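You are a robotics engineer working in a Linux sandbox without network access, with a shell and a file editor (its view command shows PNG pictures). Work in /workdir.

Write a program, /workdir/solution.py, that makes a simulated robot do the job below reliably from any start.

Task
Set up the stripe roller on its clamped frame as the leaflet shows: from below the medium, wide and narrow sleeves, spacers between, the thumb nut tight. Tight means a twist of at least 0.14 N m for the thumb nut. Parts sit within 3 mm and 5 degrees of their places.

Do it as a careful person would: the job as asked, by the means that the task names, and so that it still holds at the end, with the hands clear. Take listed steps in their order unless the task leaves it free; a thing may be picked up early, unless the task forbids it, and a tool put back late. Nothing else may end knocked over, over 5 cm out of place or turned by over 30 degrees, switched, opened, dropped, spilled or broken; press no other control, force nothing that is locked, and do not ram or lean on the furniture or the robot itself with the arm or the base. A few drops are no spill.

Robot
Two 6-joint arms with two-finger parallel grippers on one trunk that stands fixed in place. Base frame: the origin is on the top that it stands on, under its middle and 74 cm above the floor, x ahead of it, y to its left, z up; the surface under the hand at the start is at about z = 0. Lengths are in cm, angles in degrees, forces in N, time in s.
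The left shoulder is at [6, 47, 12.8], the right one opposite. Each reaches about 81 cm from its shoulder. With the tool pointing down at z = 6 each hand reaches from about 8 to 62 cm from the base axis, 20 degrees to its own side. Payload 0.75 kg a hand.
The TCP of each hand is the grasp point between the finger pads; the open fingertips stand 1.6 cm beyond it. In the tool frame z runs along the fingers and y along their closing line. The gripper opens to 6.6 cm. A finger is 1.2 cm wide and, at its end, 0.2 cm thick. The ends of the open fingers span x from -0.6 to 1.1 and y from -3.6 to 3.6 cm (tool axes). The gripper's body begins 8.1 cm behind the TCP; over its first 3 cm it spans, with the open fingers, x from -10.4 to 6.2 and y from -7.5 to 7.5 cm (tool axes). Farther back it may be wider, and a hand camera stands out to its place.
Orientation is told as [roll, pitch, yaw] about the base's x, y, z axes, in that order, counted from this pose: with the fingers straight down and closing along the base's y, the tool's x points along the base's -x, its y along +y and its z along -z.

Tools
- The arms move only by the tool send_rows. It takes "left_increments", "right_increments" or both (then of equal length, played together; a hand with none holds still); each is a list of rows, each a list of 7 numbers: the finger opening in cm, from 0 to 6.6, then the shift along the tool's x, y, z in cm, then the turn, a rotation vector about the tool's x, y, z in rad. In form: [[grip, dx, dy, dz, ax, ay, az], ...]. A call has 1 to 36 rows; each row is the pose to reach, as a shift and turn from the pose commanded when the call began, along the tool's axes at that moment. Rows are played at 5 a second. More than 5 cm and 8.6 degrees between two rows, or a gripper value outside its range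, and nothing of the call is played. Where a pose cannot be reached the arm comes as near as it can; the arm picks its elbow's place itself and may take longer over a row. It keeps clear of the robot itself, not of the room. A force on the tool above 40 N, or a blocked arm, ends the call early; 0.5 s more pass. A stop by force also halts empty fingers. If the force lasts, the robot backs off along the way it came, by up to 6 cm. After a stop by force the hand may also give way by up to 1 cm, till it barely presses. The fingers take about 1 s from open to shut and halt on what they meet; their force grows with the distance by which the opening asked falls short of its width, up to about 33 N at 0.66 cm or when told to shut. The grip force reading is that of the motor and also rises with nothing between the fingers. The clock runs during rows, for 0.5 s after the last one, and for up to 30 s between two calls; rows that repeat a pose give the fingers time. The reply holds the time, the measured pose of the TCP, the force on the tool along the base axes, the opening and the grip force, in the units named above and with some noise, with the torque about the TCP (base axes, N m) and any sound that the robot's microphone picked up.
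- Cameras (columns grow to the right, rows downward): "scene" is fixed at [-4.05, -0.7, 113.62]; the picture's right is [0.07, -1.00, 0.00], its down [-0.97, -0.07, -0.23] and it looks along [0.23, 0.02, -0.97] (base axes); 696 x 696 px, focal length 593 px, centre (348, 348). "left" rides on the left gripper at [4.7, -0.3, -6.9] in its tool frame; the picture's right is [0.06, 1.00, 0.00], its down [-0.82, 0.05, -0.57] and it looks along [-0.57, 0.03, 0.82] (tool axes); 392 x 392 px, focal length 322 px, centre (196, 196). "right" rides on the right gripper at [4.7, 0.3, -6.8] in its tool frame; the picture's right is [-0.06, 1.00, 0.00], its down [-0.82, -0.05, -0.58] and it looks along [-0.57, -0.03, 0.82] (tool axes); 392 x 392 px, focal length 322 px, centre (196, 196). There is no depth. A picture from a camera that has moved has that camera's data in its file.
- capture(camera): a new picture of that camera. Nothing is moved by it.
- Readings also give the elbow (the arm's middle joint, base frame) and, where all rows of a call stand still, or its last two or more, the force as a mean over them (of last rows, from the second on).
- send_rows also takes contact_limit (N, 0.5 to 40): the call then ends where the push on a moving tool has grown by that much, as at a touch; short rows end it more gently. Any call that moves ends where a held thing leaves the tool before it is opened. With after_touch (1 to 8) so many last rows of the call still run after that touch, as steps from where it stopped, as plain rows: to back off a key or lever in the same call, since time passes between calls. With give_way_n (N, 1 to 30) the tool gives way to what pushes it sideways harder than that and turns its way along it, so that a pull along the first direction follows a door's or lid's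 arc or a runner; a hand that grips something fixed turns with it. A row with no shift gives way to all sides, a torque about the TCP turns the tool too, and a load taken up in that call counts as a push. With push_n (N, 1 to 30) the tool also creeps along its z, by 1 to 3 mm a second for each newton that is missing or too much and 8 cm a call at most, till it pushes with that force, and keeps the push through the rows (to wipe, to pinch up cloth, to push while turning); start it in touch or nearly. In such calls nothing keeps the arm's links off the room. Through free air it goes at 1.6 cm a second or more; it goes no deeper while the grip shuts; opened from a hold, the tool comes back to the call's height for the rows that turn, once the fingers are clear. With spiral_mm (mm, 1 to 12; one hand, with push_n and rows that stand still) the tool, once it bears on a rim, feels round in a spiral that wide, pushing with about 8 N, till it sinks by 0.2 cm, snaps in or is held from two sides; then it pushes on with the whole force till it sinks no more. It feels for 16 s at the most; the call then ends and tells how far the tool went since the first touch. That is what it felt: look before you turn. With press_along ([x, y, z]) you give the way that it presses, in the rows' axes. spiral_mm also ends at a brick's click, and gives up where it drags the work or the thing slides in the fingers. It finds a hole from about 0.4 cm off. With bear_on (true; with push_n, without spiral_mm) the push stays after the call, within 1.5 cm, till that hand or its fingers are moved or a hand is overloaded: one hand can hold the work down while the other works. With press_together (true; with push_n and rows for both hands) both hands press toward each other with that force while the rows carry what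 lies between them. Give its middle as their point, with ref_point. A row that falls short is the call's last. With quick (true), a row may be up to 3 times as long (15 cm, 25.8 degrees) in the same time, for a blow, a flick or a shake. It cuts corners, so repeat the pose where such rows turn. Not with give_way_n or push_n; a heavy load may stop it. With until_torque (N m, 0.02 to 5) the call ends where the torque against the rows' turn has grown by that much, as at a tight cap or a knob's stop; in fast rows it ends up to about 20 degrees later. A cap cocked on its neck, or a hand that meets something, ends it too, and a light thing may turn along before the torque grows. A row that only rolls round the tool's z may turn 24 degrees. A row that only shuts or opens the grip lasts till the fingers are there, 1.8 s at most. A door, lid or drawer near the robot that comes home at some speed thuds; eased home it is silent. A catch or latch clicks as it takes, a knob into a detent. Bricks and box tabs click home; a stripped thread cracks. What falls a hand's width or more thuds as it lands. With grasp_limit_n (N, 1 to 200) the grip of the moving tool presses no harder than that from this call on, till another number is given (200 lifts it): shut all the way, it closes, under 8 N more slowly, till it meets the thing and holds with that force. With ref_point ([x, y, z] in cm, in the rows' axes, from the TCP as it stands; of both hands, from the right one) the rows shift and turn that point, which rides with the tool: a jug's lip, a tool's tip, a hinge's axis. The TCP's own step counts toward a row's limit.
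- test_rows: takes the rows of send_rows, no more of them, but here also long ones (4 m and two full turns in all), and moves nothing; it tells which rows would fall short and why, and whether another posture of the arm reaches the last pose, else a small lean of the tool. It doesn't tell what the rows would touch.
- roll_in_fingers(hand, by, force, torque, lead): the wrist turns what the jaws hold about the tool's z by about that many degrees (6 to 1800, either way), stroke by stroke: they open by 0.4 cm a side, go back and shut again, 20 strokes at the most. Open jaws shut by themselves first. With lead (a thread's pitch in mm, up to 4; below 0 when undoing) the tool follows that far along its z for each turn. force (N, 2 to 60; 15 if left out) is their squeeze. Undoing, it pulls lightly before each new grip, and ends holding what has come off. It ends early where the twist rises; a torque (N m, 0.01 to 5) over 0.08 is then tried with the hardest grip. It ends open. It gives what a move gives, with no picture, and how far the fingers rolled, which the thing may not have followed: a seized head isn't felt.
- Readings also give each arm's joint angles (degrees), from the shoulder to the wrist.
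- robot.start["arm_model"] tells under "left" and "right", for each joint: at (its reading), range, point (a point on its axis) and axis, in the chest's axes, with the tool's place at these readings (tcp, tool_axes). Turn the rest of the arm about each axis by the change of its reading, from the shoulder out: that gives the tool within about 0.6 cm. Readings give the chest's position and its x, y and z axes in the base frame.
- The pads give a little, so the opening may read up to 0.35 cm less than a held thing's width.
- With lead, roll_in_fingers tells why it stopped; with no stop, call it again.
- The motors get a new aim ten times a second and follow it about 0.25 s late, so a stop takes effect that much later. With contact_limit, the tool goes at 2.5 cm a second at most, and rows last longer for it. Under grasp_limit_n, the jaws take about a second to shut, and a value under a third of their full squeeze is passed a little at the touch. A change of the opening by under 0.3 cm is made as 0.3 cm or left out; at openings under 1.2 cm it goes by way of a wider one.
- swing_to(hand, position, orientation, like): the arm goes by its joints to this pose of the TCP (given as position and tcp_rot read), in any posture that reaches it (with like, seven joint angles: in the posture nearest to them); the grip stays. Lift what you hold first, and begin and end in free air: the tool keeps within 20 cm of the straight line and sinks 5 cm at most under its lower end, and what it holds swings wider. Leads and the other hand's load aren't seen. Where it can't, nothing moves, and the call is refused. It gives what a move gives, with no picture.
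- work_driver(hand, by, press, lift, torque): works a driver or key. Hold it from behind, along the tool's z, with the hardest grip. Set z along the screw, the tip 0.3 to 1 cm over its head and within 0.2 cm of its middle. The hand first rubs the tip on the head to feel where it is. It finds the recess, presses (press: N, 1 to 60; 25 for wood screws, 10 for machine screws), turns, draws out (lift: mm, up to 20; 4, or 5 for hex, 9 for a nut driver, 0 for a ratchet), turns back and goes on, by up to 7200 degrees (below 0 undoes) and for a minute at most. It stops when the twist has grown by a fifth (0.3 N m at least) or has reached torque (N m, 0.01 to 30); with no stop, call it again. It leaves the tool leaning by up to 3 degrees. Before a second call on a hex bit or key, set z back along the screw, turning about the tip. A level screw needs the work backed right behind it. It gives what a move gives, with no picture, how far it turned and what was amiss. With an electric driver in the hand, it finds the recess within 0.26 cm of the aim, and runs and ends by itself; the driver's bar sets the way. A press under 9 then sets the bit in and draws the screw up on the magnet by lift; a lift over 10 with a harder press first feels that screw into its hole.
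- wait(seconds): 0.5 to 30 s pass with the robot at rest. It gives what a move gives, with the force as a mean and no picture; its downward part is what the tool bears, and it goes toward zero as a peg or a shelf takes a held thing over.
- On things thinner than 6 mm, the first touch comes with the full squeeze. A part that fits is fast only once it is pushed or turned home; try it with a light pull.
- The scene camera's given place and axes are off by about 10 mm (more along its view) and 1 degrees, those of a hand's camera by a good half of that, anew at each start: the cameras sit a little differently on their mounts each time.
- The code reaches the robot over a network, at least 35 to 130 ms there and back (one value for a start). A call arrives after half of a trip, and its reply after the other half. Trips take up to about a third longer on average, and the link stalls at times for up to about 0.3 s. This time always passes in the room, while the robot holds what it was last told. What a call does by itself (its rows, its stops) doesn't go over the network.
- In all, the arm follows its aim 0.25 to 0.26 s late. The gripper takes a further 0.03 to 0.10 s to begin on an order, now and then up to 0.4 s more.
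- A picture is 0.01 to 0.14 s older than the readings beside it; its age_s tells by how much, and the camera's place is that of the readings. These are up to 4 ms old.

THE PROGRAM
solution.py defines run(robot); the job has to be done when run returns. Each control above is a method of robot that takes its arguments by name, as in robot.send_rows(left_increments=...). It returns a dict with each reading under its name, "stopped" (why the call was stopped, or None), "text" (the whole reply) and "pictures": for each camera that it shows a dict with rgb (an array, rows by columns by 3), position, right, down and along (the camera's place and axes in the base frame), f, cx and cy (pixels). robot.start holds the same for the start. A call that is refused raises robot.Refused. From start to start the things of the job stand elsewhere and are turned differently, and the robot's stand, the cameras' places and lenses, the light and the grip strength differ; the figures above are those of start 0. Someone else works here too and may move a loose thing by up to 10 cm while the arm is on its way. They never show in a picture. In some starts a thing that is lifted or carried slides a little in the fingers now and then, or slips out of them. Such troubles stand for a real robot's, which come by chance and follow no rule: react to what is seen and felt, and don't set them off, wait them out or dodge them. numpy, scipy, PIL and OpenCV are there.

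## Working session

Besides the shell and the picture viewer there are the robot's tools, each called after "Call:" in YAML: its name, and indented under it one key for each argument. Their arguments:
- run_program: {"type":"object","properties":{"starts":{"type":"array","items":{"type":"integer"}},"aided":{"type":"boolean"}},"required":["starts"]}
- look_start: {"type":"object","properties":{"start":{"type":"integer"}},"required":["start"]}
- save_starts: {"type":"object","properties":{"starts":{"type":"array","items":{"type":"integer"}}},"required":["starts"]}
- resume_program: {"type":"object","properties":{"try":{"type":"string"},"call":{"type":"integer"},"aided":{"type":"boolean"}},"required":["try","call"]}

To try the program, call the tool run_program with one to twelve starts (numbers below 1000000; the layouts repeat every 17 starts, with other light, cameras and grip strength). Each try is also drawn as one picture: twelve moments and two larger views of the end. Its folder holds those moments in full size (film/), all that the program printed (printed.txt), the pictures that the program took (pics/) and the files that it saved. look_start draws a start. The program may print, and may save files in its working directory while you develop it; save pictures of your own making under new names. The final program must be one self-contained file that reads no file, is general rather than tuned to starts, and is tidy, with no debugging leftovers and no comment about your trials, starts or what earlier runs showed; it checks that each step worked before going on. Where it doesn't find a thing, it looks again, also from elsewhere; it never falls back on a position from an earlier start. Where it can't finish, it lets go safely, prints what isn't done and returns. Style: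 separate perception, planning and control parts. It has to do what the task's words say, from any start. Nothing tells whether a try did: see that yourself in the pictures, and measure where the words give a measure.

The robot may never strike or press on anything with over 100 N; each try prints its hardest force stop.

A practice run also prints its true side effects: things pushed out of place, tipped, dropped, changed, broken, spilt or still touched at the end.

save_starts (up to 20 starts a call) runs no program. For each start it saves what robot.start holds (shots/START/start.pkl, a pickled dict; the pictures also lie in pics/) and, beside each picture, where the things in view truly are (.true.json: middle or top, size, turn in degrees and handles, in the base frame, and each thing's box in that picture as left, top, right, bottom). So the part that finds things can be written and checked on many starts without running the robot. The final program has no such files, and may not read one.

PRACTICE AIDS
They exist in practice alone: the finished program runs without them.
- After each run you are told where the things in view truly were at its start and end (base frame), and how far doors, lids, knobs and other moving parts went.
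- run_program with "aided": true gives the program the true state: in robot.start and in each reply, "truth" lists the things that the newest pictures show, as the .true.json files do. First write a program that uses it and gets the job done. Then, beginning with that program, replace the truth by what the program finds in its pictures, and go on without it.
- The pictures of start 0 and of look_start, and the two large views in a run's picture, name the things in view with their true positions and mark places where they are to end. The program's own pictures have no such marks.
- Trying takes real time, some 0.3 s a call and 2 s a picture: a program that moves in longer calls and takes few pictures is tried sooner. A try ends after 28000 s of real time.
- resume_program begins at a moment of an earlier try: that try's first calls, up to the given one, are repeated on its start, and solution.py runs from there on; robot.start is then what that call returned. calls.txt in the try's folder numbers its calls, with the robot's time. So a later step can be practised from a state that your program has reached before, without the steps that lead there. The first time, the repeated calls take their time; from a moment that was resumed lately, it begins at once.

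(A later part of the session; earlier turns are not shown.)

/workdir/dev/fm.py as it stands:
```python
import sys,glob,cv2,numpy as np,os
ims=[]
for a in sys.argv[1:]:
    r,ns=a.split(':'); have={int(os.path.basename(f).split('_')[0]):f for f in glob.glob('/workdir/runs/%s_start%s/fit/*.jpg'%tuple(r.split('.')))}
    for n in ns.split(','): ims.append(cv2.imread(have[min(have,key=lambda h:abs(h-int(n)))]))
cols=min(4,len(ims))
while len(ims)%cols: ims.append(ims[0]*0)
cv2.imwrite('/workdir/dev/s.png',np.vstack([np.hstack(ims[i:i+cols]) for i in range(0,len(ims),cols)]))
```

Call:
run_program:
  starts: [102,103,104,105,106,107,108,109,110,111,112,113]
  aided: true

```text
start 102: the program ran to its end; ended at 791 s after 506 calls; force stops 0; side effects: none; picture: runs/041_start102/film.png
truly, at the start (base frame, cm): grey end cap middle [40.5, -6.0, 1.1], turned -124.0 degrees; orange end cap middle [39.2, -27.5, 1.1], turned -131.0 degrees; core tube middle [14.9, -20.5, 6.0], turned -80.0 degrees; medium roller sleeve middle [21.6, 13.5, 1.3], turned -122.0 degrees; blue spacer middle [22.4, -22.5, 1.2], turned 130.0 degrees; wide roller sleeve middle [33.5, 20.6, 2.1], turned 56.0 degrees; green spacer middle [19.4, -30.0, 0.7], turned -73.0 degrees; narrow roller sleeve middle [30.0, 32.1, 0.7], turned -69.0 degrees; thumb nut middle [35.5, 10.9, 0.8], turned 143.0 degrees; red tester pot middle [22.5, 70.0, 1.5], turned -85.0 degrees; leaflet middle [51.8, 21.4, 13.3], turned -85.0 degrees; blue tester pot middle [12.5, 71.0, 1.5], turned -110.0 degrees
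truly, at the end (base frame, cm): orange end cap middle [30.6, -2.0, 17.0], turned -141.0 degrees; medium roller sleeve middle [30.6, -2.0, 6.3], turned -157.0 degrees; blue spacer middle [30.6, -2.0, 8.8], turned -164.0 degrees; wide roller sleeve middle [30.6, -2.0, 12.1], turned 67.0 degrees; green spacer middle [30.6, -2.0, 14.9], turned -144.0 degrees; narrow roller sleeve middle [30.6, -2.0, 16.3], turned -69.0 degrees; thumb nut middle [30.5, -2.0, 18.9], turned 86.0 degrees; leaflet middle [51.8, 21.4, 13.3], turned -85.0 degrees; red tester pot middle [22.5, 70.0, 1.5], turned -85.0 degrees; blue tester pot middle [12.5, 71.0, 1.5], turned -110.0 degrees
truly, parts that move: right window turns from 0 (shut) to 40 (open) degrees: 0 at the start, 0 to 0 on the way, 0 at the end
[353] Trying again: the orange end cap is not on its seat
[360] >search_rod orange end cap (array([29.9, -2.6, 16. ]), array([-0.01,  0.01,  1.  ])) truth [([30.6, -2.0, 17.0], 0)]
[504] Done: all parts are on the rod and the thumb nut is tight.
[506] END calls 506 real 816

start 103: the program ran to its end; ended at 826 s after 505 calls; force stops 0; side effects: none; picture: runs/041_start103/film.png
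truly, at the start (base frame, cm): grey end cap middle [12.7, 7.0, 1.1], turned 139.0 degrees; orange end cap middle [19.2, -8.8, 1.1], turned -143.0 degrees; core tube middle [41.4, -28.4, 6.0], turned -50.0 degrees; medium roller sleeve middle [15.3, 21.2, 1.3], turned -85.0 degrees; blue spacer middle [19.9, -21.7, 1.2], turned -16.0 degrees; wide roller sleeve middle [31.9, 22.2, 2.1], turned 97.0 degrees; green spacer middle [21.4, -37.8, 0.7], turned -17.0 degrees; narrow roller sleeve middle [30.7, 38.2, 0.7], turned -64.0 degrees; thumb nut middle [32.5, 10.8, 0.8], turned -135.0 degrees; leaflet middle [51.8, 19.6, 13.3], turned -82.0 degrees; red tester pot middle [22.5, 70.0, 1.5], turned -85.0 degrees; right window middle [76.2, 55.3, 53.7], turned to 0.0 degrees (shut 0.0, open 40.0)
truly, at the end (base frame, cm): orange end cap middle [30.5, -2.0, 17.0], turned -151.0 degrees; medium roller sleeve middle [30.5, -2.0, 6.3], turned -26.0 degrees; blue spacer middle [30.5, -1.9, 8.8], turned -1.0 degrees; wide roller sleeve middle [30.5, -1.9, 12.1], turned 109.0 degrees; green spacer middle [30.5, -1.9, 14.9], turned -87.0 degrees; narrow roller sleeve middle [30.5, -1.9, 16.3], turned -77.0 degrees; thumb nut middle [30.5, -2.0, 18.9], turned 171.0 degrees; leaflet middle [51.8, 19.6, 13.3], turned -82.0 degrees; red tester pot middle [22.5, 70.0, 1.5], turned -85.0 degrees
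truly, parts that move: right window turns from 0 (shut) to 40 (open) degrees: 0 at the start, 0 to 0 on the way, 0 at the end
[172] Trying again: the blue spacer is not where it was
[503] Done: all parts are on the rod and the thumb nut is tight.
[505] END calls 505 real 858

start 104: the program ran to its end; ended at 828 s after 575 calls; force stops 0; side effects: none; picture: runs/041_start104/film.png
truly, at the start (base frame, cm): grey end cap middle [31.6, 30.6, 1.1], turned 178.0 degrees; orange end cap middle [47.3, -13.5, 1.1], turned 17.0 degrees; core tube middle [27.0, -32.1, 6.0], turned -84.0 degrees; medium roller sleeve middle [25.2, 20.9, 1.3], turned 91.0 degrees; blue spacer middle [18.1, -12.6, 1.2], turned 151.0 degrees; wide roller sleeve middle [28.5, 11.2, 2.1], turned 171.0 degrees; green spacer middle [39.3, -41.4, 0.7], turned 25.0 degrees; narrow roller sleeve middle [36.3, 42.2, 0.7], turned 55.0 degrees; thumb nut middle [27.5, 1.8, 0.8], turned -63.0 degrees; leaflet middle [52.8, 23.6, 13.3], turned -91.0 degrees; red tester pot middle [27.5, 70.0, 1.5], turned -85.0 degrees; blue tester pot middle [17.5, 71.0, 1.5], turned -110.0 degrees
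truly, at the end (base frame, cm): orange end cap middle [35.5, -2.0, 17.0], turned -11.0 degrees; medium roller sleeve middle [35.6, -2.0, 6.3], turned 55.0 degrees; blue spacer middle [35.5, -1.9, 8.8], turned 169.0 degrees; wide roller sleeve middle [35.6, -2.0, 12.1], turned 170.0 degrees; green spacer middle [35.6, -2.0, 14.9], turned 94.0 degrees; narrow roller sleeve middle [35.6, -2.0, 16.3], turned 33.0 degrees; thumb nut middle [35.5, -2.0, 18.9], turned -30.0 degrees; leaflet middle [52.8, 23.6, 13.3], turned -91.0 degrees; red tester pot middle [27.5, 70.0, 1.5], turned -85.0 degrees; blue tester pot middle [17.5, 71.0, 1.5], turned -110.0 degrees
truly, parts that move: green mailer right inner wall turns from 90 (shut) to 0 (open) degrees: -0 at the start, -0 to -0 on the way, -0 at the end
[369] Trying again: the orange end cap is not where it was
[380] >search_table orange end cap (array([47.3, -7.7,  0. ]), array([-0.01, -0.01,  1.  ])) truth [([47.4, -8.4, 1.1], 0)]
[573] Done: all parts are on the rod and the thumb nut is tight.
[575] END calls 575 real 871

start 105: the program ran to its end; ended at 874 s after 567 calls; force stops 0; side effects: none; picture: runs/041_start105/film.png
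truly, at the start (base frame, cm): grey end cap middle [27.5, 7.0, 1.1], turned 141.0 degrees; orange end cap middle [13.1, 2.0, 1.1], turned 167.0 degrees; core tube middle [16.2, -16.5, 6.0], turned 148.0 degrees; medium roller sleeve middle [15.3, 10.2, 1.3], turned -88.0 degrees; blue spacer middle [23.4, -9.6, 1.2], turned -27.0 degrees; wide roller sleeve middle [35.7, 20.6, 2.1], turned -179.0 degrees; green spacer middle [31.6, -30.8, 0.7], turned -45.0 degrees; narrow roller sleeve middle [17.5, 23.3, 0.7], turned -136.0 degrees; thumb nut middle [28.1, 13.9, 0.8], turned 44.0 degrees
truly, at the end (base frame, cm): grey end cap middle [30.5, -1.9, 5.3], turned 163.0 degrees; orange end cap middle [30.5, -1.9, 17.0], turned 128.0 degrees; medium roller sleeve middle [30.5, -1.9, 6.3], turned -36.0 degrees; blue spacer middle [30.5, -1.9, 8.8], turned 40.0 degrees; wide roller sleeve middle [30.6, -1.9, 12.1], turned -171.0 degrees; green spacer middle [30.5, -1.9, 14.9], turned -47.0 degrees; narrow roller sleeve middle [30.5, -1.9, 16.3], turned -100.0 degrees; thumb nut middle [30.5, -2.0, 18.9], turned -2.0 degrees; leaflet middle [53.2, 12.7, 13.3], turned -97.0 degrees
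[18] >search_table core tube (array([ 16.2, -16.8,   0. ]), array([ 0.01, -0.  ,  1.  ])) truth [([16.2, -16.5, 6.0], 0)]
[333] Trying again: the left arm was stopped: stopped in row 1 (left hand): the held thing left the tool; the commanded pose is now the measured one
[340] >search_rod narrow sleeve (array([31. , -2.1, 16.7]), array([-0.13, -0.42,  0.9 ])) truth [([30.4, -2.3, 17.2], 26)]
[565] Done: all parts are on the rod and the thumb nut is tight.
[567] END calls 567 real 914

start 106: the program ran to its end; ended at 827 s after 529 calls; force stops 0; side effects: none; picture: runs/041_start106/film.png
truly, at the start (base frame, cm): grey end cap middle [36.5, -15.6, 1.1], turned -7.0 degrees; orange end cap middle [5.9, -10.9, 1.1], turned 98.0 degrees; core tube middle [19.0, -35.8, 6.0], turned -124.0 degrees; medium roller sleeve middle [10.2, 14.1, 1.3], turned -116.0 degrees; blue spacer middle [15.8, -5.8, 1.2], turned -78.0 degrees; wide roller sleeve middle [21.4, 12.1, 2.1], turned -111.0 degrees; green spacer middle [18.6, -16.6, 0.7], turned 127.0 degrees; narrow roller sleeve middle [21.7, 32.4, 0.7], turned 13.0 degrees; thumb nut middle [33.1, 0.5, 0.8], turned -67.0 degrees; leaflet middle [46.9, 21.1, 13.3], turned -90.0 degrees
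truly, at the end (base frame, cm): orange end cap middle [25.5, -2.0, 17.0], turned 44.0 degrees; medium roller sleeve middle [25.5, -2.0, 6.3], turned -132.0 degrees; blue spacer middle [25.5, -1.9, 8.8], turned -87.0 degrees; wide roller sleeve middle [25.5, -1.9, 12.1], turned -109.0 degrees; green spacer middle [25.5, -2.0, 14.9], turned -172.0 degrees; narrow roller sleeve middle [25.5, -1.9, 16.3], turned -14.0 degrees; thumb nut middle [25.5, -2.0, 18.9], turned -46.0 degrees; leaflet middle [46.9, 21.1, 13.3], turned -90.0 degrees; right window middle [71.2, 55.3, 53.7], turned to 0.0 degrees (shut 0.0, open 40.0)
truly, parts that move: right window turns from 0 (shut) to 40 (open) degrees: 0 at the start, 0 to 0 on the way, 0 at the end
[227] Trying again: the wide sleeve is not where it was
[527] Done: all parts are on the rod and the thumb nut is tight.
[529] END calls 529 real 894

start 107: the program ran to its end; ended at 785 s after 481 calls; force stops 0; side effects: none; picture: runs/041_start107/film.png
truly, at the start (base frame, cm): grey end cap middle [16.9, 8.2, 1.1], turned 59.0 degrees; orange end cap middle [11.9, -0.1, 1.1], turned -61.0 degrees; core tube middle [36.0, -23.7, 6.0], turned 80.0 degrees; medium roller sleeve middle [14.7, 16.6, 1.3], turned -78.0 degrees; blue spacer middle [11.1, -8.0, 1.2], turned 72.0 degrees; wide roller sleeve middle [28.5, 22.1, 2.1], turned -95.0 degrees; green spacer middle [22.0, -26.2, 0.7], turned 117.0 degrees; narrow roller sleeve middle [18.7, 32.4, 0.7], turned -171.0 degrees; thumb nut middle [27.3, 6.1, 0.8], turned 154.0 degrees; leaflet middle [43.3, 12.9, 13.3], turned -91.0 degrees; right window middle [71.2, 55.3, 53.7], turned to 0.0 degrees (shut 0.0, open 40.0)
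truly, at the end (base frame, cm): grey end cap middle [25.6, -2.0, 5.3], turned 90.0 degrees; orange end cap middle [25.5, -2.0, 17.0], turned -25.0 degrees; medium roller sleeve middle [25.6, -2.0, 6.3], turned -101.0 degrees; blue spacer middle [25.6, -1.9, 8.8], turned 90.0 degrees; wide roller sleeve middle [25.6, -1.9, 12.1], turned -145.0 degrees; green spacer middle [25.6, -1.9, 14.9], turned 104.0 degrees; narrow roller sleeve middle [25.6, -1.9, 16.3], turned -108.0 degrees; thumb nut middle [25.5, -2.0, 18.9], turned 144.0 degrees; leaflet middle [43.3, 12.9, 13.3], turned -91.0 degrees
truly, parts that move: right window turns from 0 (shut) to 40 (open) degrees: 0 at the start, 0 to 0 on the way, 0 at the end
[479] Done: all parts are on the rod and the thumb nut is tight.
[481] END calls 481 real 847

start 108: the program ran to its end; ended at 829 s after 556 calls; force stops 0; side effects: none; picture: runs/041_start108/film.png
truly, at the start (base frame, cm): grey end cap middle [16.8, 28.6, 1.1], turned -28.0 degrees; orange end cap middle [25.6, 7.6, 1.1], turned -18.0 degrees; core tube middle [42.0, -14.8, 6.0], turned 162.0 degrees; medium roller sleeve middle [16.7, 17.7, 1.3], turned 13.0 degrees; blue spacer middle [26.7, -6.5, 1.2], turned 105.0 degrees; wide roller sleeve middle [37.5, 22.3, 2.1], turned 16.0 degrees; green spacer middle [20.5, -36.3, 0.7], turned -44.0 degrees; narrow roller sleeve middle [29.1, 37.8, 0.7], turned -145.0 degrees; thumb nut middle [33.5, 4.1, 0.8], turned -16.0 degrees; red tester pot middle [27.5, 70.0, 1.5], turned -85.0 degrees; leaflet middle [55.1, 13.7, 13.3], turned -85.0 degrees; blue tester pot middle [17.5, 71.0, 1.5], turned -110.0 degrees
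truly, at the end (base frame, cm): orange end cap middle [35.5, -2.0, 17.0], turned -20.0 degrees; medium roller sleeve middle [35.5, -1.9, 6.3], turned 54.0 degrees; blue spacer middle [35.6, -1.9, 8.8], turned 75.0 degrees; wide roller sleeve middle [35.5, -1.9, 12.1], turned 27.0 degrees; green spacer middle [35.6, -2.0, 14.9], turned -137.0 degrees; narrow roller sleeve middle [35.5, -1.9, 16.3], turned -153.0 degrees; thumb nut middle [35.5, -2.0, 18.9], turned -62.0 degrees; red tester pot middle [27.5, 70.0, 1.5], turned -85.0 degrees; leaflet middle [55.1, 13.7, 13.3], turned -85.0 degrees; blue tester pot middle [17.5, 71.0, 1.5], turned -110.0 degrees
truly, parts that move: green mailer right inner wall turns from 90 (shut) to 0 (open) degrees: -0 at the start, -0 to -0 on the way, -0 at the end
[554] Done: all parts are on the rod and the thumb nut is tight.
[556] END calls 556 real 849

start 109: the program ran to its end; ended at 901 s after 314 calls; force stops 0; side effects: none; picture: runs/041_start109/film.png
truly, at the start (base frame, cm): grey end cap middle [11.8, -14.8, 1.1], turned 8.0 degrees; orange end cap middle [47.7, -13.0, 1.1], turned 51.0 degrees; core tube middle [10.9, -31.6, 6.0], turned 26.0 degrees; medium roller sleeve middle [26.9, 18.8, 1.3], turned 160.0 degrees; blue spacer middle [21.1, -28.7, 1.2], turned -125.0 degrees; wide roller sleeve middle [31.1, 8.0, 2.1], turned -59.0 degrees; green spacer middle [22.1, -45.9, 0.7], turned 128.0 degrees; narrow roller sleeve middle [27.6, 32.4, 0.7], turned -43.0 degrees; thumb nut middle [39.1, 5.2, 0.8], turned -95.0 degrees; red tester pot middle [27.5, 65.0, 1.5], turned -85.0 degrees; blue tester pot middle [17.5, 66.0, 1.5], turned -110.0 degrees; leaflet middle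 [57.1, 16.6, 13.3], turned -81.0 degrees
truly, at the end (base frame, cm): orange end cap middle [48.4, -14.1, 1.1], turned -8.0 degrees; core tube middle [10.9, -31.6, 6.0], turned 26.0 degrees; medium roller sleeve middle [26.9, 18.8, 1.3], turned 160.0 degrees; blue spacer middle [21.1, -28.7, 1.2], turned -125.0 degrees; wide roller sleeve middle [31.1, 8.0, 2.1], turned -59.0 degrees; green spacer middle [22.1, -45.9, 0.7], turned 128.0 degrees; narrow roller sleeve middle [27.6, 32.4, 0.7], turned -43.0 degrees; thumb nut middle [39.1, 5.2, 0.8], turned -95.0 degrees; red tester pot middle [27.5, 65.0, 1.5], turned -85.0 degrees; blue tester pot middle [17.5, 66.0, 1.5], turned -110.0 degrees; leaflet middle [57.1, 16.6, 13.3], turned -81.0 degrees
truly, parts that move: green mailer right inner wall turns from 90 (shut) to 0 (open) degrees: -0 at the start, -0 to -0 on the way, -0 at the end; green mailer right lid wing turns from 90 (shut) to 0 (open) degrees: 0 at the start, 0 to 0 on the way, 0 at the end; green mailer right back ear turns from 90 (shut) to 0 (open) degrees: 0 at the start, 0 to 0 on the way, 0 at the end; green mailer right outer wall turns from 90 (shut) to 0 (open) degrees: -0 at the start, -0 to -0 on the way, -0 at the end; right window turns from 0 (shut) to 40 (open) degrees: 0 at the start, 0 to 0 on the way, 0 at the end
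[30]    SOUND[30] ['heard: thud']
[31] Trying again: the left arm was stopped: stopped in row 2 (left hand): the held thing left the tool; the commanded pose is now the measured one
[89] >search_table grey end cap (array([41.8, 53.4,  2.6]), array([ 0.  , -0.96, -0.27])) truth []
[94] Trying again: the upturned grey end cap is not where it was
[139] >search_table upturned grey end cap (array([59.4, 36.6,  0.7]), array([0.68, 0.08, 0.73])) truth []
[140] Trying again: no hand can take the grey end cap from where it is
[186] >search_table upturned grey end cap (array([-10.8,  -9.8,   0. ]), array([ 0.02, -0.04,  1.  ])) truth []
[199] Trying again: the fingers did not close on the upturned grey end cap
[250] >search_table upturned grey end cap (array([-9.8, -9.5,  0.1]), array([ 0.03, -0.05,  1.  ])) truth []
[255] Trying again: the upturned grey end cap is not where it was
[306] >search_table upturned grey end cap (array([-4.1, 23.7,  3.1]), array([ 0.61, -0.12, -0.78])) truth []
[312] Not done: the grey end cap is not where it was. Still to be fitted: grey end cap, core tube, medium sleeve, blue spacer, wide sleeve, green spacer, narrow sleeve, orange end cap, thumb nut.
[314] END calls 314 real 906

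start 110: the program ran to its end; ended at 808 s after 538 calls; force stops 0; side effects: none; picture: runs/041_start110/film.png
truly, at the start (base frame, cm): grey end cap middle [13.0, 0.8, 1.1], turned 101.0 degrees; orange end cap middle [41.8, -30.0, 1.1], turned -53.0 degrees; core tube middle [36.6, -1.0, 6.0], turned 70.0 degrees; medium roller sleeve middle [31.9, 22.3, 1.3], turned -77.0 degrees; blue spacer middle [23.4, -24.3, 1.2], turned 146.0 degrees; wide roller sleeve middle [22.8, 12.3, 2.1], turned -60.0 degrees; green spacer middle [11.9, -31.3, 0.7], turned 127.0 degrees; narrow roller sleeve middle [19.7, 32.8, 0.7], turned 139.0 degrees; thumb nut middle [31.1, 13.7, 0.8], turned -141.0 degrees; leaflet middle [50.9, 28.5, 13.3], turned -97.0 degrees; red tester pot middle [22.5, 70.0, 1.5], turned -85.0 degrees; right window middle [76.2, 55.3, 53.7], turned to 0.0 degrees (shut 0.0, open 40.0)
truly, at the end (base frame, cm): grey end cap middle [30.5, -1.9, 5.3], turned 139.0 degrees; orange end cap middle [30.5, -2.0, 17.0], turned -48.0 degrees; medium roller sleeve middle [30.6, -2.0, 6.3], turned -58.0 degrees; blue spacer middle [30.6, -2.0, 8.8], turned -135.0 degrees; wide roller sleeve middle [30.6, -1.9, 12.1], turned -62.0 degrees; green spacer middle [30.6, -2.0, 14.9], turned -130.0 degrees; narrow roller sleeve middle [30.6, -1.9, 16.3], turned 27.0 degrees; thumb nut middle [30.5, -2.0, 18.9], turned 169.0 degrees; leaflet middle [50.9, 28.5, 13.3], turned -97.0 degrees; red tester pot middle [22.5, 70.0, 1.5], turned -85.0 degrees
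truly, parts that move: right window turns from 0 (shut) to 40 (open) degrees: 0 at the start, 0 to 0 on the way, 0 at the end
[536] Done: all parts are on the rod and the thumb nut is tight.
[538] END calls 538 real 862

start 111: the program ran to its end; ended at 797 s after 532 calls; force stops 0; side effects: none; picture: runs/041_start111/film.png
truly, at the start (base frame, cm): grey end cap middle [24.0, 12.7, 1.1], turned -98.0 degrees; orange end cap middle [12.9, -24.7, 1.1], turned 115.0 degrees; core tube middle [19.1, -14.2, 6.0], turned 56.0 degrees; medium roller sleeve middle [24.1, 22.4, 1.3], turned -115.0 degrees; blue spacer middle [24.3, -27.6, 1.2], turned -40.0 degrees; wide roller sleeve middle [40.6, 17.2, 2.1], turned 32.0 degrees; green spacer middle [36.4, -39.7, 0.7], turned 108.0 degrees; narrow roller sleeve middle [20.4, 31.5, 0.7], turned -156.0 degrees; thumb nut middle [39.1, 5.0, 0.8], turned -78.0 degrees; leaflet middle [60.0, 20.5, 13.3], turned -86.0 degrees
truly, at the end (base frame, cm): orange end cap middle [35.5, -1.9, 17.0], turned 142.0 degrees; medium roller sleeve middle [35.5, -1.9, 6.3], turned -89.0 degrees; blue spacer middle [35.6, -1.8, 8.8], turned -73.0 degrees; wide roller sleeve middle [35.6, -1.9, 12.1], turned 35.0 degrees; green spacer middle [35.6, -1.9, 14.9], turned -171.0 degrees; narrow roller sleeve middle [35.5, -1.8, 16.3], turned 121.0 degrees; thumb nut middle [35.5, -2.0, 18.9], turned -82.0 degrees; leaflet middle [60.0, 20.5, 13.3], turned -86.0 degrees
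[403] Trying again: the thumb nut is not where it was
[530] Done: all parts are on the rod and the thumb nut is tight.
[532] END calls 532 real 845

start 112: the program ran to its end; ended at 779 s after 523 calls; force stops 0; side effects: none; picture: runs/041_start112/film.png
truly, at the start (base frame, cm): grey end cap middle [23.5, -5.8, 1.1], turned -139.0 degrees; orange end cap middle [29.0, -41.4, 1.1], turned 97.0 degrees; core tube middle [42.7, -30.1, 6.0], turned -121.0 degrees; medium roller sleeve middle [25.6, 11.4, 1.3], turned -113.0 degrees; blue spacer middle [28.0, -20.9, 1.2], turned -10.0 degrees; wide roller sleeve middle [35.8, 14.8, 2.1], turned -110.0 degrees; green spacer middle [18.8, -29.0, 0.7], turned -19.0 degrees; narrow roller sleeve middle [27.4, 30.3, 0.7], turned 78.0 degrees; thumb nut middle [31.1, 4.1, 0.8], turned -128.0 degrees; red tester pot middle [27.5, 65.0, 1.5], turned -85.0 degrees; blue tester pot middle [17.5, 66.0, 1.5], turned -110.0 degrees
truly, at the end (base frame, cm): orange end cap middle [35.5, -6.9, 17.0], turned 118.0 degrees; medium roller sleeve middle [35.5, -6.9, 6.3], turned -146.0 degrees; blue spacer middle [35.5, -6.9, 8.8], turned 55.0 degrees; wide roller sleeve middle [35.5, -6.9, 12.1], turned -92.0 degrees; green spacer middle [35.5, -6.9, 14.9], turned -88.0 degrees; narrow roller sleeve middle [35.5, -6.9, 16.3], turned 97.0 degrees; thumb nut middle [35.5, -7.0, 18.9], turned -149.0 degrees; red tester pot middle [27.5, 65.0, 1.5], turned -85.0 degrees; blue tester pot middle [17.5, 66.0, 1.5], turned -110.0 degrees; leaflet middle [58.4, 11.2, 13.3], turned -99.0 degrees
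[521] Done: all parts are on the rod and the thumb nut is tight.
[523] END calls 523 real 849

start 113: the program ran to its end; ended at 800 s after 525 calls; force stops 0; side effects: none; picture: runs/041_start113/film.png
truly, at the start (base frame, cm): grey end cap middle [4.8, -10.8, 1.1], turned -17.0 degrees; orange end cap middle [27.7, -26.6, 1.1], turned 149.0 degrees; core tube middle [36.9, -18.2, 6.0], turned 27.0 degrees; medium roller sleeve middle [15.0, 14.5, 1.3], turned -11.0 degrees; blue spacer middle [13.5, -11.7, 1.2], turned 24.0 degrees; wide roller sleeve middle [28.5, 20.8, 2.1], turned -110.0 degrees; green spacer middle [25.7, -36.4, 0.7], turned -60.0 degrees; narrow roller sleeve middle [29.3, 33.5, 0.7], turned -121.0 degrees; thumb nut middle [28.9, 8.3, 0.8], turned -54.0 degrees; leaflet middle [48.6, 22.8, 13.3], turned -102.0 degrees
truly, at the end (base frame, cm): grey end cap middle [25.5, -2.0, 5.3], turned -8.0 degrees; orange end cap middle [25.5, -2.0, 17.0], turned 121.0 degrees; medium roller sleeve middle [25.5, -1.9, 6.3], turned -27.0 degrees; blue spacer middle [25.5, -1.9, 8.8], turned 26.0 degrees; wide roller sleeve middle [25.5, -1.9, 12.1], turned -138.0 degrees; green spacer middle [25.5, -1.9, 14.9], turned -43.0 degrees; narrow roller sleeve middle [25.5, -1.9, 16.3], turned -129.0 degrees; thumb nut middle [25.5, -2.0, 18.9], turned -136.0 degrees; leaflet middle [48.6, 22.8, 13.3], turned -102.0 degrees; right window middle [71.2, 55.3, 53.7], turned to 0.0 degrees (shut 0.0, open 40.0)
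truly, parts that move: right window turns from 0 (shut) to 40 (open) degrees: 0 at the start, 0 to 0 on the way, 0 at the end
[211] Trying again: the wide sleeve is not where it was
[523] Done: all parts are on the rod and the thumb nut is tight.
[525] END calls 525 real 856
```

```bash
cd /workdir/dev; ./lg 041_start109 16 45 | grep -v "^ st" | cut -c1-200; grep -h "find_stray\|WAYUP" ../runs/041_start109/log.txt | sed 's/  */ /g' | cut -c1-170 | head -44; ls ../runs/041_start109/film | head -20
```

```text
 mv[16] l n32 travel err [-0.49 0.23 -1.09] [ 1.6 -0.7 -0.7] lead [-0.18 -0.59 1.07] F [-0.2 2.5 0.4] w 4.48
 fit 017_left sight_part s0.74 c0.97 v1.00 d [-0.42 -0.01 0.45] tilt [-0.14 0.5 ] 0.3s
 WAYUP[17] grey end cap axis z 1.00 s 0.74 0.68 gain -0.25 margin 0.03 False [([11.8, -14.8, 1.1], 0)]
 learn left [-0.04 -0.13 0.09 -1.43 1.11 -0.81] left tilt [-0.07 0.2 ] pos [ 11.12 -14.99 0.18]
 mv[18] l n6 settle err [ 0.46 0.02 -0.07] [ 0.3 -0.1 -0. ] lead [-0.62 -0.63 1.15] F [-0.6 2.5 0.9] w 4.48
 mv[19] l n1 settle err [-0.05 0.14 -0.4 ] [ 0.2 -0.1 0. ] lead [-0.65 -0.3 2.04] F [ 0.9 -2.3 -1.3] w 4.48
 fit 020_left sight_part s0.76 c1.00 v1.00 d [-0.08 -0.08 -0.09] tilt [-0.22 -0.03] 0.4s
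 learn left [-0.04 -0.17 0.1 -1.46 1.08 -0.91] left tilt [-0.13 -0.05] pos [ 11.03 -15.07 0.06]
 mv[21] l n4 settle err [-0.12 0.11 0.04] [ 0.2 0.2 -0.1] lead [-0.59 -0.64 1.18] F [-0.5 3. -0.7] w 4.48
 fit 023_left sight_part s0.73 c1.00 v0.93 d [-0.04 -0.06 -0.05] tilt [-0.23 0.2 ] 0.8s
 learn left [-0.05 -0.16 0.1 -1.47 1.14 -1.04] left tilt [-0.14 0.13] pos [ 10.98 -15.12 0.01]
 grip[24] left 0.0 -> 2.2 26.0
 mv[25] l n4 lift err [-0.14 0.02 -0.41] [ 0.2 -0.1 -0.2] lead [-0.45 -0.68 2.95] F [-0.2 -0.7 -2.5] w 2.20
 fit 026_left sight_load s0.84 c0.98 v0.68 d [ 0.06 0.14 -0.1 ] tilt [ 0.32 -0.8 ] 0.5s
== put_on call 26 sim 47 real 67
 mv[27] l n25 travel err [-0.39 -0.08 0.01] [ 0.3 0.2 -0.7] lead [-0.12 0.44 1.94] F [ 1.7 -2.2 -0.1] w 2.20
 mv[28] r n18 travel err [-0.08 -0.2 -0.1 ] [-0.6 0.1 -0.5] lead [0.14 0.77 0.54] F [-1.7 -1.5 -0.5] w 6.61
 fit 029_right fit_with_care s0.82 c1.00 v0.38 d [ 0.65 0.39 -0.88] tilt [-1.11 -0.86] 0.2s
 learn right [ 0.01 0.31 -0.36 -2.26 1.52 0.86] left tilt [-1.11 -1.09] pos [36.36 -6.58 -0.52]
 SOUND[30] ['heard: thud']
 [30] send_rows stopped=stopped in row 2 (left hand): the held thing left the tool; the commanded pose is now the measured one | []
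 mv[30] l n2 settle err [-0.01 -0.19 0.24] [-0.4 -0.2 0.2] lead [0. 0. 0.] F [ 1.6 -2. 0.5] w 0.00
== clear_hand call 30 sim 58 real 75
 grip[31] left 4.6 -> 4.64 0.2
Trying again: the left arm was stopped: stopped in row 2 (left hand): the held thing left the tool; the commanded pose is now the measured one
 mv[33] l n35 travel err [ 0.23 0.25 -0.27] [ 0.1 0.3 -0.2] lead [ 0.21 -0.32 -0.15] F [-0.2 0.7 0.5] w 4.64
 mv[34] r n18 travel err [ 0.11 -0.48 0. ] [ 0.5 -0.1 0.4] lead [0.59 0.51 0.41] F [-2.4 0.9 -1.6] w 6.61
== survey call 35 sim 73 real 82
 room [35.2 -7.34 -0. ] {'medium': [26.6, 18.6], 'wide': [30.9, 7.8], 'narrow': [27.4, 32.2], 'orange': [48.4, -14.5], 'blue': [20.6, -29.1], 'green': [21.5, -46.4], 'cor
== search_rod call 35 sim 73 real 83
 mv[36] l n22 travel err [ 0.01 -0.16 0.67] [-0.2 -1.4 1.1] lead [ 0.1 -0.49 -0.11] F [-1.1 1.7 -1.4] w 4.64
 fit 037_left fit_with_care s0.88 c0.92 v0.95 d [ 0.15 0.11 -0.27] tilt [-0.12 0.1 ] 0.1s
 learn left [-0.08 -0.13 -0.04 -1.57 1.22 -0.74] left tilt [-0.17 0.16] pos [35.01 -7.53 -0.26]
 fit 037_left find_on_rod None 1.4s [([62.6, 2.3, 1.7], 142)]
SEAT grey end cap None [([62.6, 2.3, 1.7], 142)]
 mv[38] r n15 travel err [-0.11 -0.29 -0.01] [-0.5 0.2 -1.1] lead [0.14 1.04 0.44] F [-0.6 -2. -1.5] w 6.61
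 fit 039_right fit_with_care s0.74 c0.93 v0.72 d [-0.5 -0.18 0.57] tilt [-0.31 -1.04] 0.2s
 fit 039_right fit_with_care s0.79 c0.90 v0.72 d [-0.69 -0.53 1.12] tilt [-0.02 -0.38] 0.4s
 learn right [ 0.02 0.37 -0.45 -2.57 2.07 1.07] left tilt [-0.18 -0.57] pos [35.61 -7.13 -0.09]
 fit 039_right find_on_rod None 1.6s []
SEAT grey end cap None []
== search_table call 39 sim 83 real 95
 mv[40] l n22 travel err [ 0.18 0.36 -0.5 ] [-1.2 0.4 0.1] lead [ 0.31 -0.11 0.53] F [-2.1 -0.7 -1.5] w 4.64
 mv[41] r n7 travel err [-0.1 0.28 -0.49] [ 0.5 -0.3 0.9] lead [-0.01 0.85 0.44] F [-1.6 -2.4 -1.4] w 6.61
 fit 042_right find_stray None 2.3s []
 mv[43] r n3 travel err [ 0.02 -0.11 0.04] [-0.2 0. -0.3] lead [-0.35 0.43 0.65] F [0.9 3.4 1.1] w 6.61
 fit 044_right find_stray None 5.4s []
 mv[45] r n9 travel err [-0.05 -0.08 -0.29] [-0. 0. -0.3] lead [0.41 0.54 0.53] F [-3.4 -2.6 -2.2] w 6.61
 WAYUP[17] grey end cap axis z 1.00 s 0.74 0.68 gain -0.25 margin 0.03 False [([11.8, -14.8, 1.1], 0)]
 fit 042_right find_stray None 2.3s []
 fit 044_right find_stray None 5.4s []
 fit 046_right find_stray None 2.0s [([62.6, 2.3, 1.7], 142)]
 fit 049_left find_stray None 3.3s [([62.6, 2.3, 1.7], 142)]
 fit 052_right find_stray None 2.5s []
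 fit 055_left find_stray None 3.3s []
 fit 058_right find_stray None 2.8s []
 WAYUP[60] grey end cap axis z -0.77 s 0.64 0.64 gain -0.16 margin 0.00 False [([62.6, 2.3, 1.7], 142)]
 fit 060_right find_stray s0.53 c0.88 v0.77 (array([63.85, 2.21, 2.23]), array([-0.57, 0.27, -0.77])) 2.0s [([62.6, 2.3, 1.7], 142)]
 fit 063_left find_stray None 0.7s [([62.6, 2.3, 1.7], 142)]
 fit 065_left find_stray None 2.7s [([62.6, 2.3, 1.7], 142)]
 WAYUP[68] grey end cap axis z -1.00 s 0.57 0.48 gain -0.07 margin 0.00 False []
 fit 068_right find_stray s0.59 c0.95 v1.00 (array([-6.87, -5.12, 2.13]), array([-0.03, -0. , -1. ])) 4.4s []
 WAYUP[70] grey end cap axis z 0.72 s 0.60 0.55 gain -0.02 margin 0.00 False []
 fit 070_right find_stray s0.59 c1.00 v1.00 (array([-8.49, -5.47, 1.64]), array([-0.7 , 0. , 0.72])) 5.3s []
 fit 073_left find_stray None 3.3s []
 fit 075_left find_stray None 9.6s []
 fit 078_right find_stray None 7.2s []
 fit 080_right find_stray None 5.7s []
 fit 083_left find_stray None 7.8s []
 WAYUP[85] grey end cap axis z -0.27 s 0.63 0.63 gain 0.00 margin 0.00 False []
 fit 085_left find_stray s0.63 c0.68 v1.00 (array([41.78, 53.43, 2.58]), array([ 0. , -0.96, -0.27])) 4.1s []
 fit 087_left find_stray None 4.6s []
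 fit 089_left find_stray None 2.8s []
 WAYUP[92] upturned grey end cap axis z 0.52 s 0.49 0.42 gain -0.02 margin 0.03 False []
 WAYUP[98] upturned grey end cap axis z 0.73 s 0.44 0.40 gain -0.08 margin 0.00 False []
 fit 098_left find_stray s0.43 c1.00 v1.00 (array([59.43, 36.6 , 0.75]), array([0.68, 0.08, 0.73])) 6.0s []
 fit 100_left find_stray None 8.7s []
 WAYUP[102] upturned grey end cap axis z -0.41 s 0.47 0.43 gain -0.07 margin 0.00 False []
 fit 102_left find_stray s0.47 c1.00 v0.67 (array([56.4 , 36.94, 3.05]), array([-0.13, 0.9 , -0.41])) 1.9s []
 fit 104_left find_stray None 9.5s []
 WAYUP[106] upturned grey end cap axis z 0.74 s 0.51 0.41 gain -0.12 margin 0.00 False []
 fit 106_left find_stray s0.42 c1.00 v0.61 (array([22.43, 19.89, 0.68]), array([ 0.62, -0.25, 0.74])) 5.2s []
 fit 108_left find_stray None 6.0s []
 WAYUP[110] upturned grey end cap axis z 0.75 s 0.50 0.49 gain 0.03 margin 0.00 True []
 fit 110_left find_stray s0.52 c0.99 v0.65 (array([32.69, 8.94, 3.13]), array([ 0.65, 0.13, -0.75])) 6.2s []
 fit 112_left find_stray None 5.9s []
 fit 114_left find_stray None 2.7s []
 WAYUP[116] upturned grey end cap axis z -0.30 s 0.64 0.61 gain -0.01 margin 0.00 False []
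 fit 116_left find_stray s0.41 c0.91 v0.99 (array([ -2.34, -15.28, 2.94]), array([-0.83, 0.47, -0.3 ])) 5.0s []
 fit 119_right find_stray None 2.7s [([62.6, 2.3, 1.7], 142)]
 fit 121_right find_stray None 1.9s []
 fit 123_right find_stray None 4.0s []
00_0s.png
01_26s.png
02_53s.png
03_98s.png
04_151s.png
05_230s.png
06_286s.png
07_397s.png
08_554s.png
09_727s.png
10_771s.png
11_901s.png
```

View /workdir/runs/041_start109/film.png

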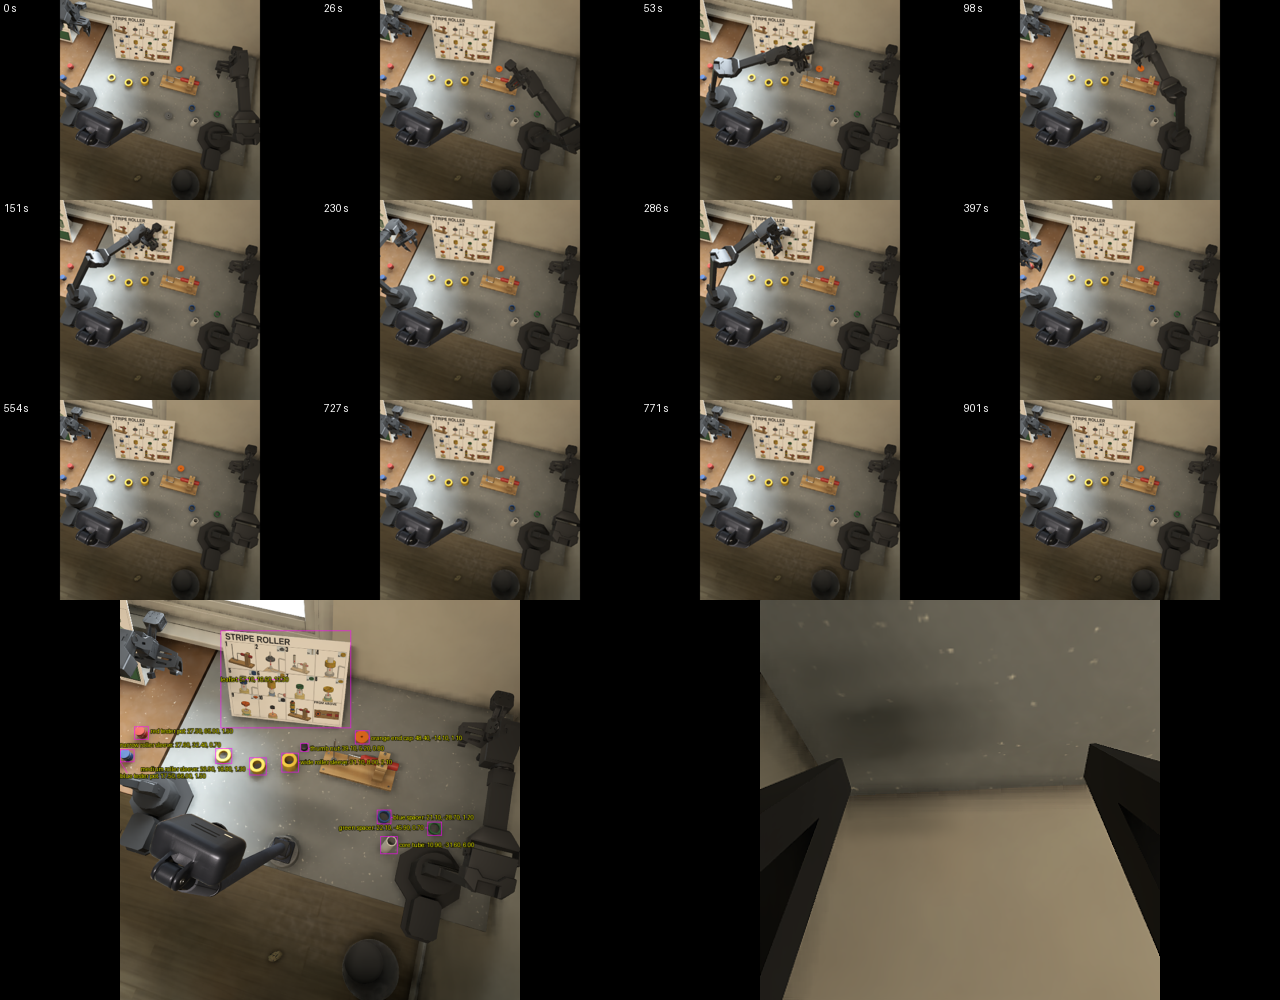

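```bash
cd /workdir/dev; cat ex3.py; grep -h "find_stray\|>search" ../runs/041_start109/log.txt | grep -v None | sed 's/  */ /g' | cut -c1-130 | sed -n 9,60p; python3 fm.py 041.109:46,49,60,63,68,85,119,184
```

```text
# dev experiment: faults put into the real job
_F = dict(rng=None, todo=None)
@_wrap(Job, 'get_ready')
def _(old, self, *a):
    s = self.link.robot.start; rng = _F['rng'] = np.random.default_rng(int(abs(s['left_position'][0]) * 1000 + abs(s['right_position'][1]) * 77))
    k = rng.permutation(9); kinds = ['drop', 'drop', 'perch', 'seat']
    _F['todo'] = {LEAFLET_ORDER[i]: kind for i, kind in zip(k, kinds)}; _F['nut'] = int(rng.integers(1, 7))
    return old(self, *a)
def _lose(job, arm, what):
    part = arm.load[0]; at = arm.held.p; arm.set_grip(OPEN) if what == 'perch' else None; arm.grip = 1.0; arm.send([arm.aim] * 5) if what == 'drop' else None
    job.link.picture('scene'); print('>' + what.upper(), part.name, 'from', at.round(0), _truth(part.name)); raise Trouble('injected')
@_wrap(Job, 'travel')
def _(old, self, arm, goal, *a, **k):
    if arm.load and _F['todo'].get(arm.load[0]) == 'drop' and np.linalg.norm(goal.p - arm.tool.p) > 12 and goal.p[2] > 15:
        del _F['todo'][arm.load[0]]
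        way = route(Space(arm.linkage, self.obstacles(arm), arm.width, arm.load), arm.tool, goal); n = _F['rng'].integers(3, max(4, len(way) - 2))
        arm.follow(way[:n]); arm.grip = OPEN; arm.follow(way[n:n + 2]); _lose(self, arm, 'drop')
    return old(self, arm, goal, *a, **k)
@_wrap(Job, 'line_up')
def _(old, self, arm, height, tol):
    r = old(self, arm, height, tol); part = arm.load[0]
    if tol < 0.1 and _F['todo'].get(part) == 'perch':
        del _F['todo'][part]
        arm.settle(r.shifted([0.3 * (part.entry < ROD_TIP), 0, -0.2]), 0.1, 0.2); _lose(self, arm, 'perch')
    return r
@_wrap(Job, 'check_seat')
def _(old, self, arm, part):
    if _F['todo'].get(part) == 'seat':
        del _F['todo'][part]; raise Trouble('injected seat doubt ' + part.name)
    return old(self, arm, part)
@_wrap(Job, 'regrip_nut')
def _(old, self, *a):
    _F['nut'] -= 1
    if _F['nut'] == 0: raise Trouble('injected nut trouble')
    return old(self, *a)
 fit 110_left find_stray s0.52 c0.99 v0.65 (array([32.69, 8.94, 3.13]), array([ 0.65, 0.13, -0.75])) 6.2s []
 fit 116_left find_stray s0.41 c0.91 v0.99 (array([ -2.34, -15.28, 2.94]), array([-0.83, 0.47, -0.3 ])) 5.0s []
 fit 125_right find_stray s0.43 c0.89 v0.82 (array([62.35, 1.14, 3.15]), array([ 0.7 , 0.12, -0.7 ])) 1.8s [([62.6, 2.3, 1.7], 142
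 fit 129_right find_stray s0.54 c1.00 v0.80 (array([-7.06, 35.89, 0.06]), array([ 0. , -0.06, 1. ])) 3.9s []
>search_table upturned grey end cap (array([59.4, 36.6, 0.7]), array([0.68, 0.08, 0.73])) truth []
 fit 143_left find_stray s0.43 c1.00 v1.00 (array([60.34, 28.81, 3.16]), array([-0.14, 0.78, -0.61])) 2.9s []
 fit 145_left find_stray s0.43 c1.00 v1.00 (array([59.71, 36.37, 0.98]), array([0.74, 0.11, 0.66])) 3.3s []
 fit 149_left find_stray s0.40 c1.00 v0.62 (array([34.36, 10.81, 2.56]), array([-0.54, -0.84, -0.06])) 2.2s []
 fit 151_left find_stray s0.48 c1.00 v0.66 (array([56.22, 36.87, 3.05]), array([-0.13, 0.91, -0.4 ])) 8.3s []
 fit 170_right find_stray s0.51 c0.79 v0.80 (array([61.87, 2.09, 1.31]), array([ 0.39, -0.74, 0.56])) 8.3s [([62.6, 2.3, 1.7], 142
 fit 180_right find_stray s0.61 c1.00 v1.00 (array([-10.76, -9.78, 0.05]), array([ 0.02, -0.04, 1. ])) 8.1s []
>search_table upturned grey end cap (array([-10.8, -9.8, 0. ]), array([ 0.02, -0.04, 1. ])) truth []
 fit 208_right find_stray s0.62 c1.00 v1.00 (array([-9.82, -9.51, 0.06]), array([ 0.03, -0.05, 1. ])) 11.5s []
 fit 240_left find_stray s0.48 c1.00 v0.65 (array([32.54, 9.07, 3.15]), array([ 0.72, 0.05, -0.69])) 7.4s [([62.6, 2.3, 1.7], 142)
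>search_table upturned grey end cap (array([-9.8, -9.5, 0.1]), array([ 0.03, -0.05, 1. ])) truth []
 fit 263_right find_stray s0.71 c1.00 v0.76 (array([-4.09, 23.72, 3.1 ]), array([ 0.61, -0.12, -0.78])) 1.6s []
 fit 286_left find_stray s0.42 c1.00 v0.61 (array([22.77, 19.98, 0.57]), array([ 0.6 , -0.04, 0.8 ])) 2.1s []
 fit 291_right find_stray s0.52 c0.81 v0.80 (array([62.02, 0.59, 2.78]), array([ 0.95, -0.25, -0.19])) 2.0s [([62.6, 2.3, 1.7], 14
>search_table upturned grey end cap (array([-4.1, 23.7, 3.1]), array([ 0.61, -0.12, -0.78])) truth []
```

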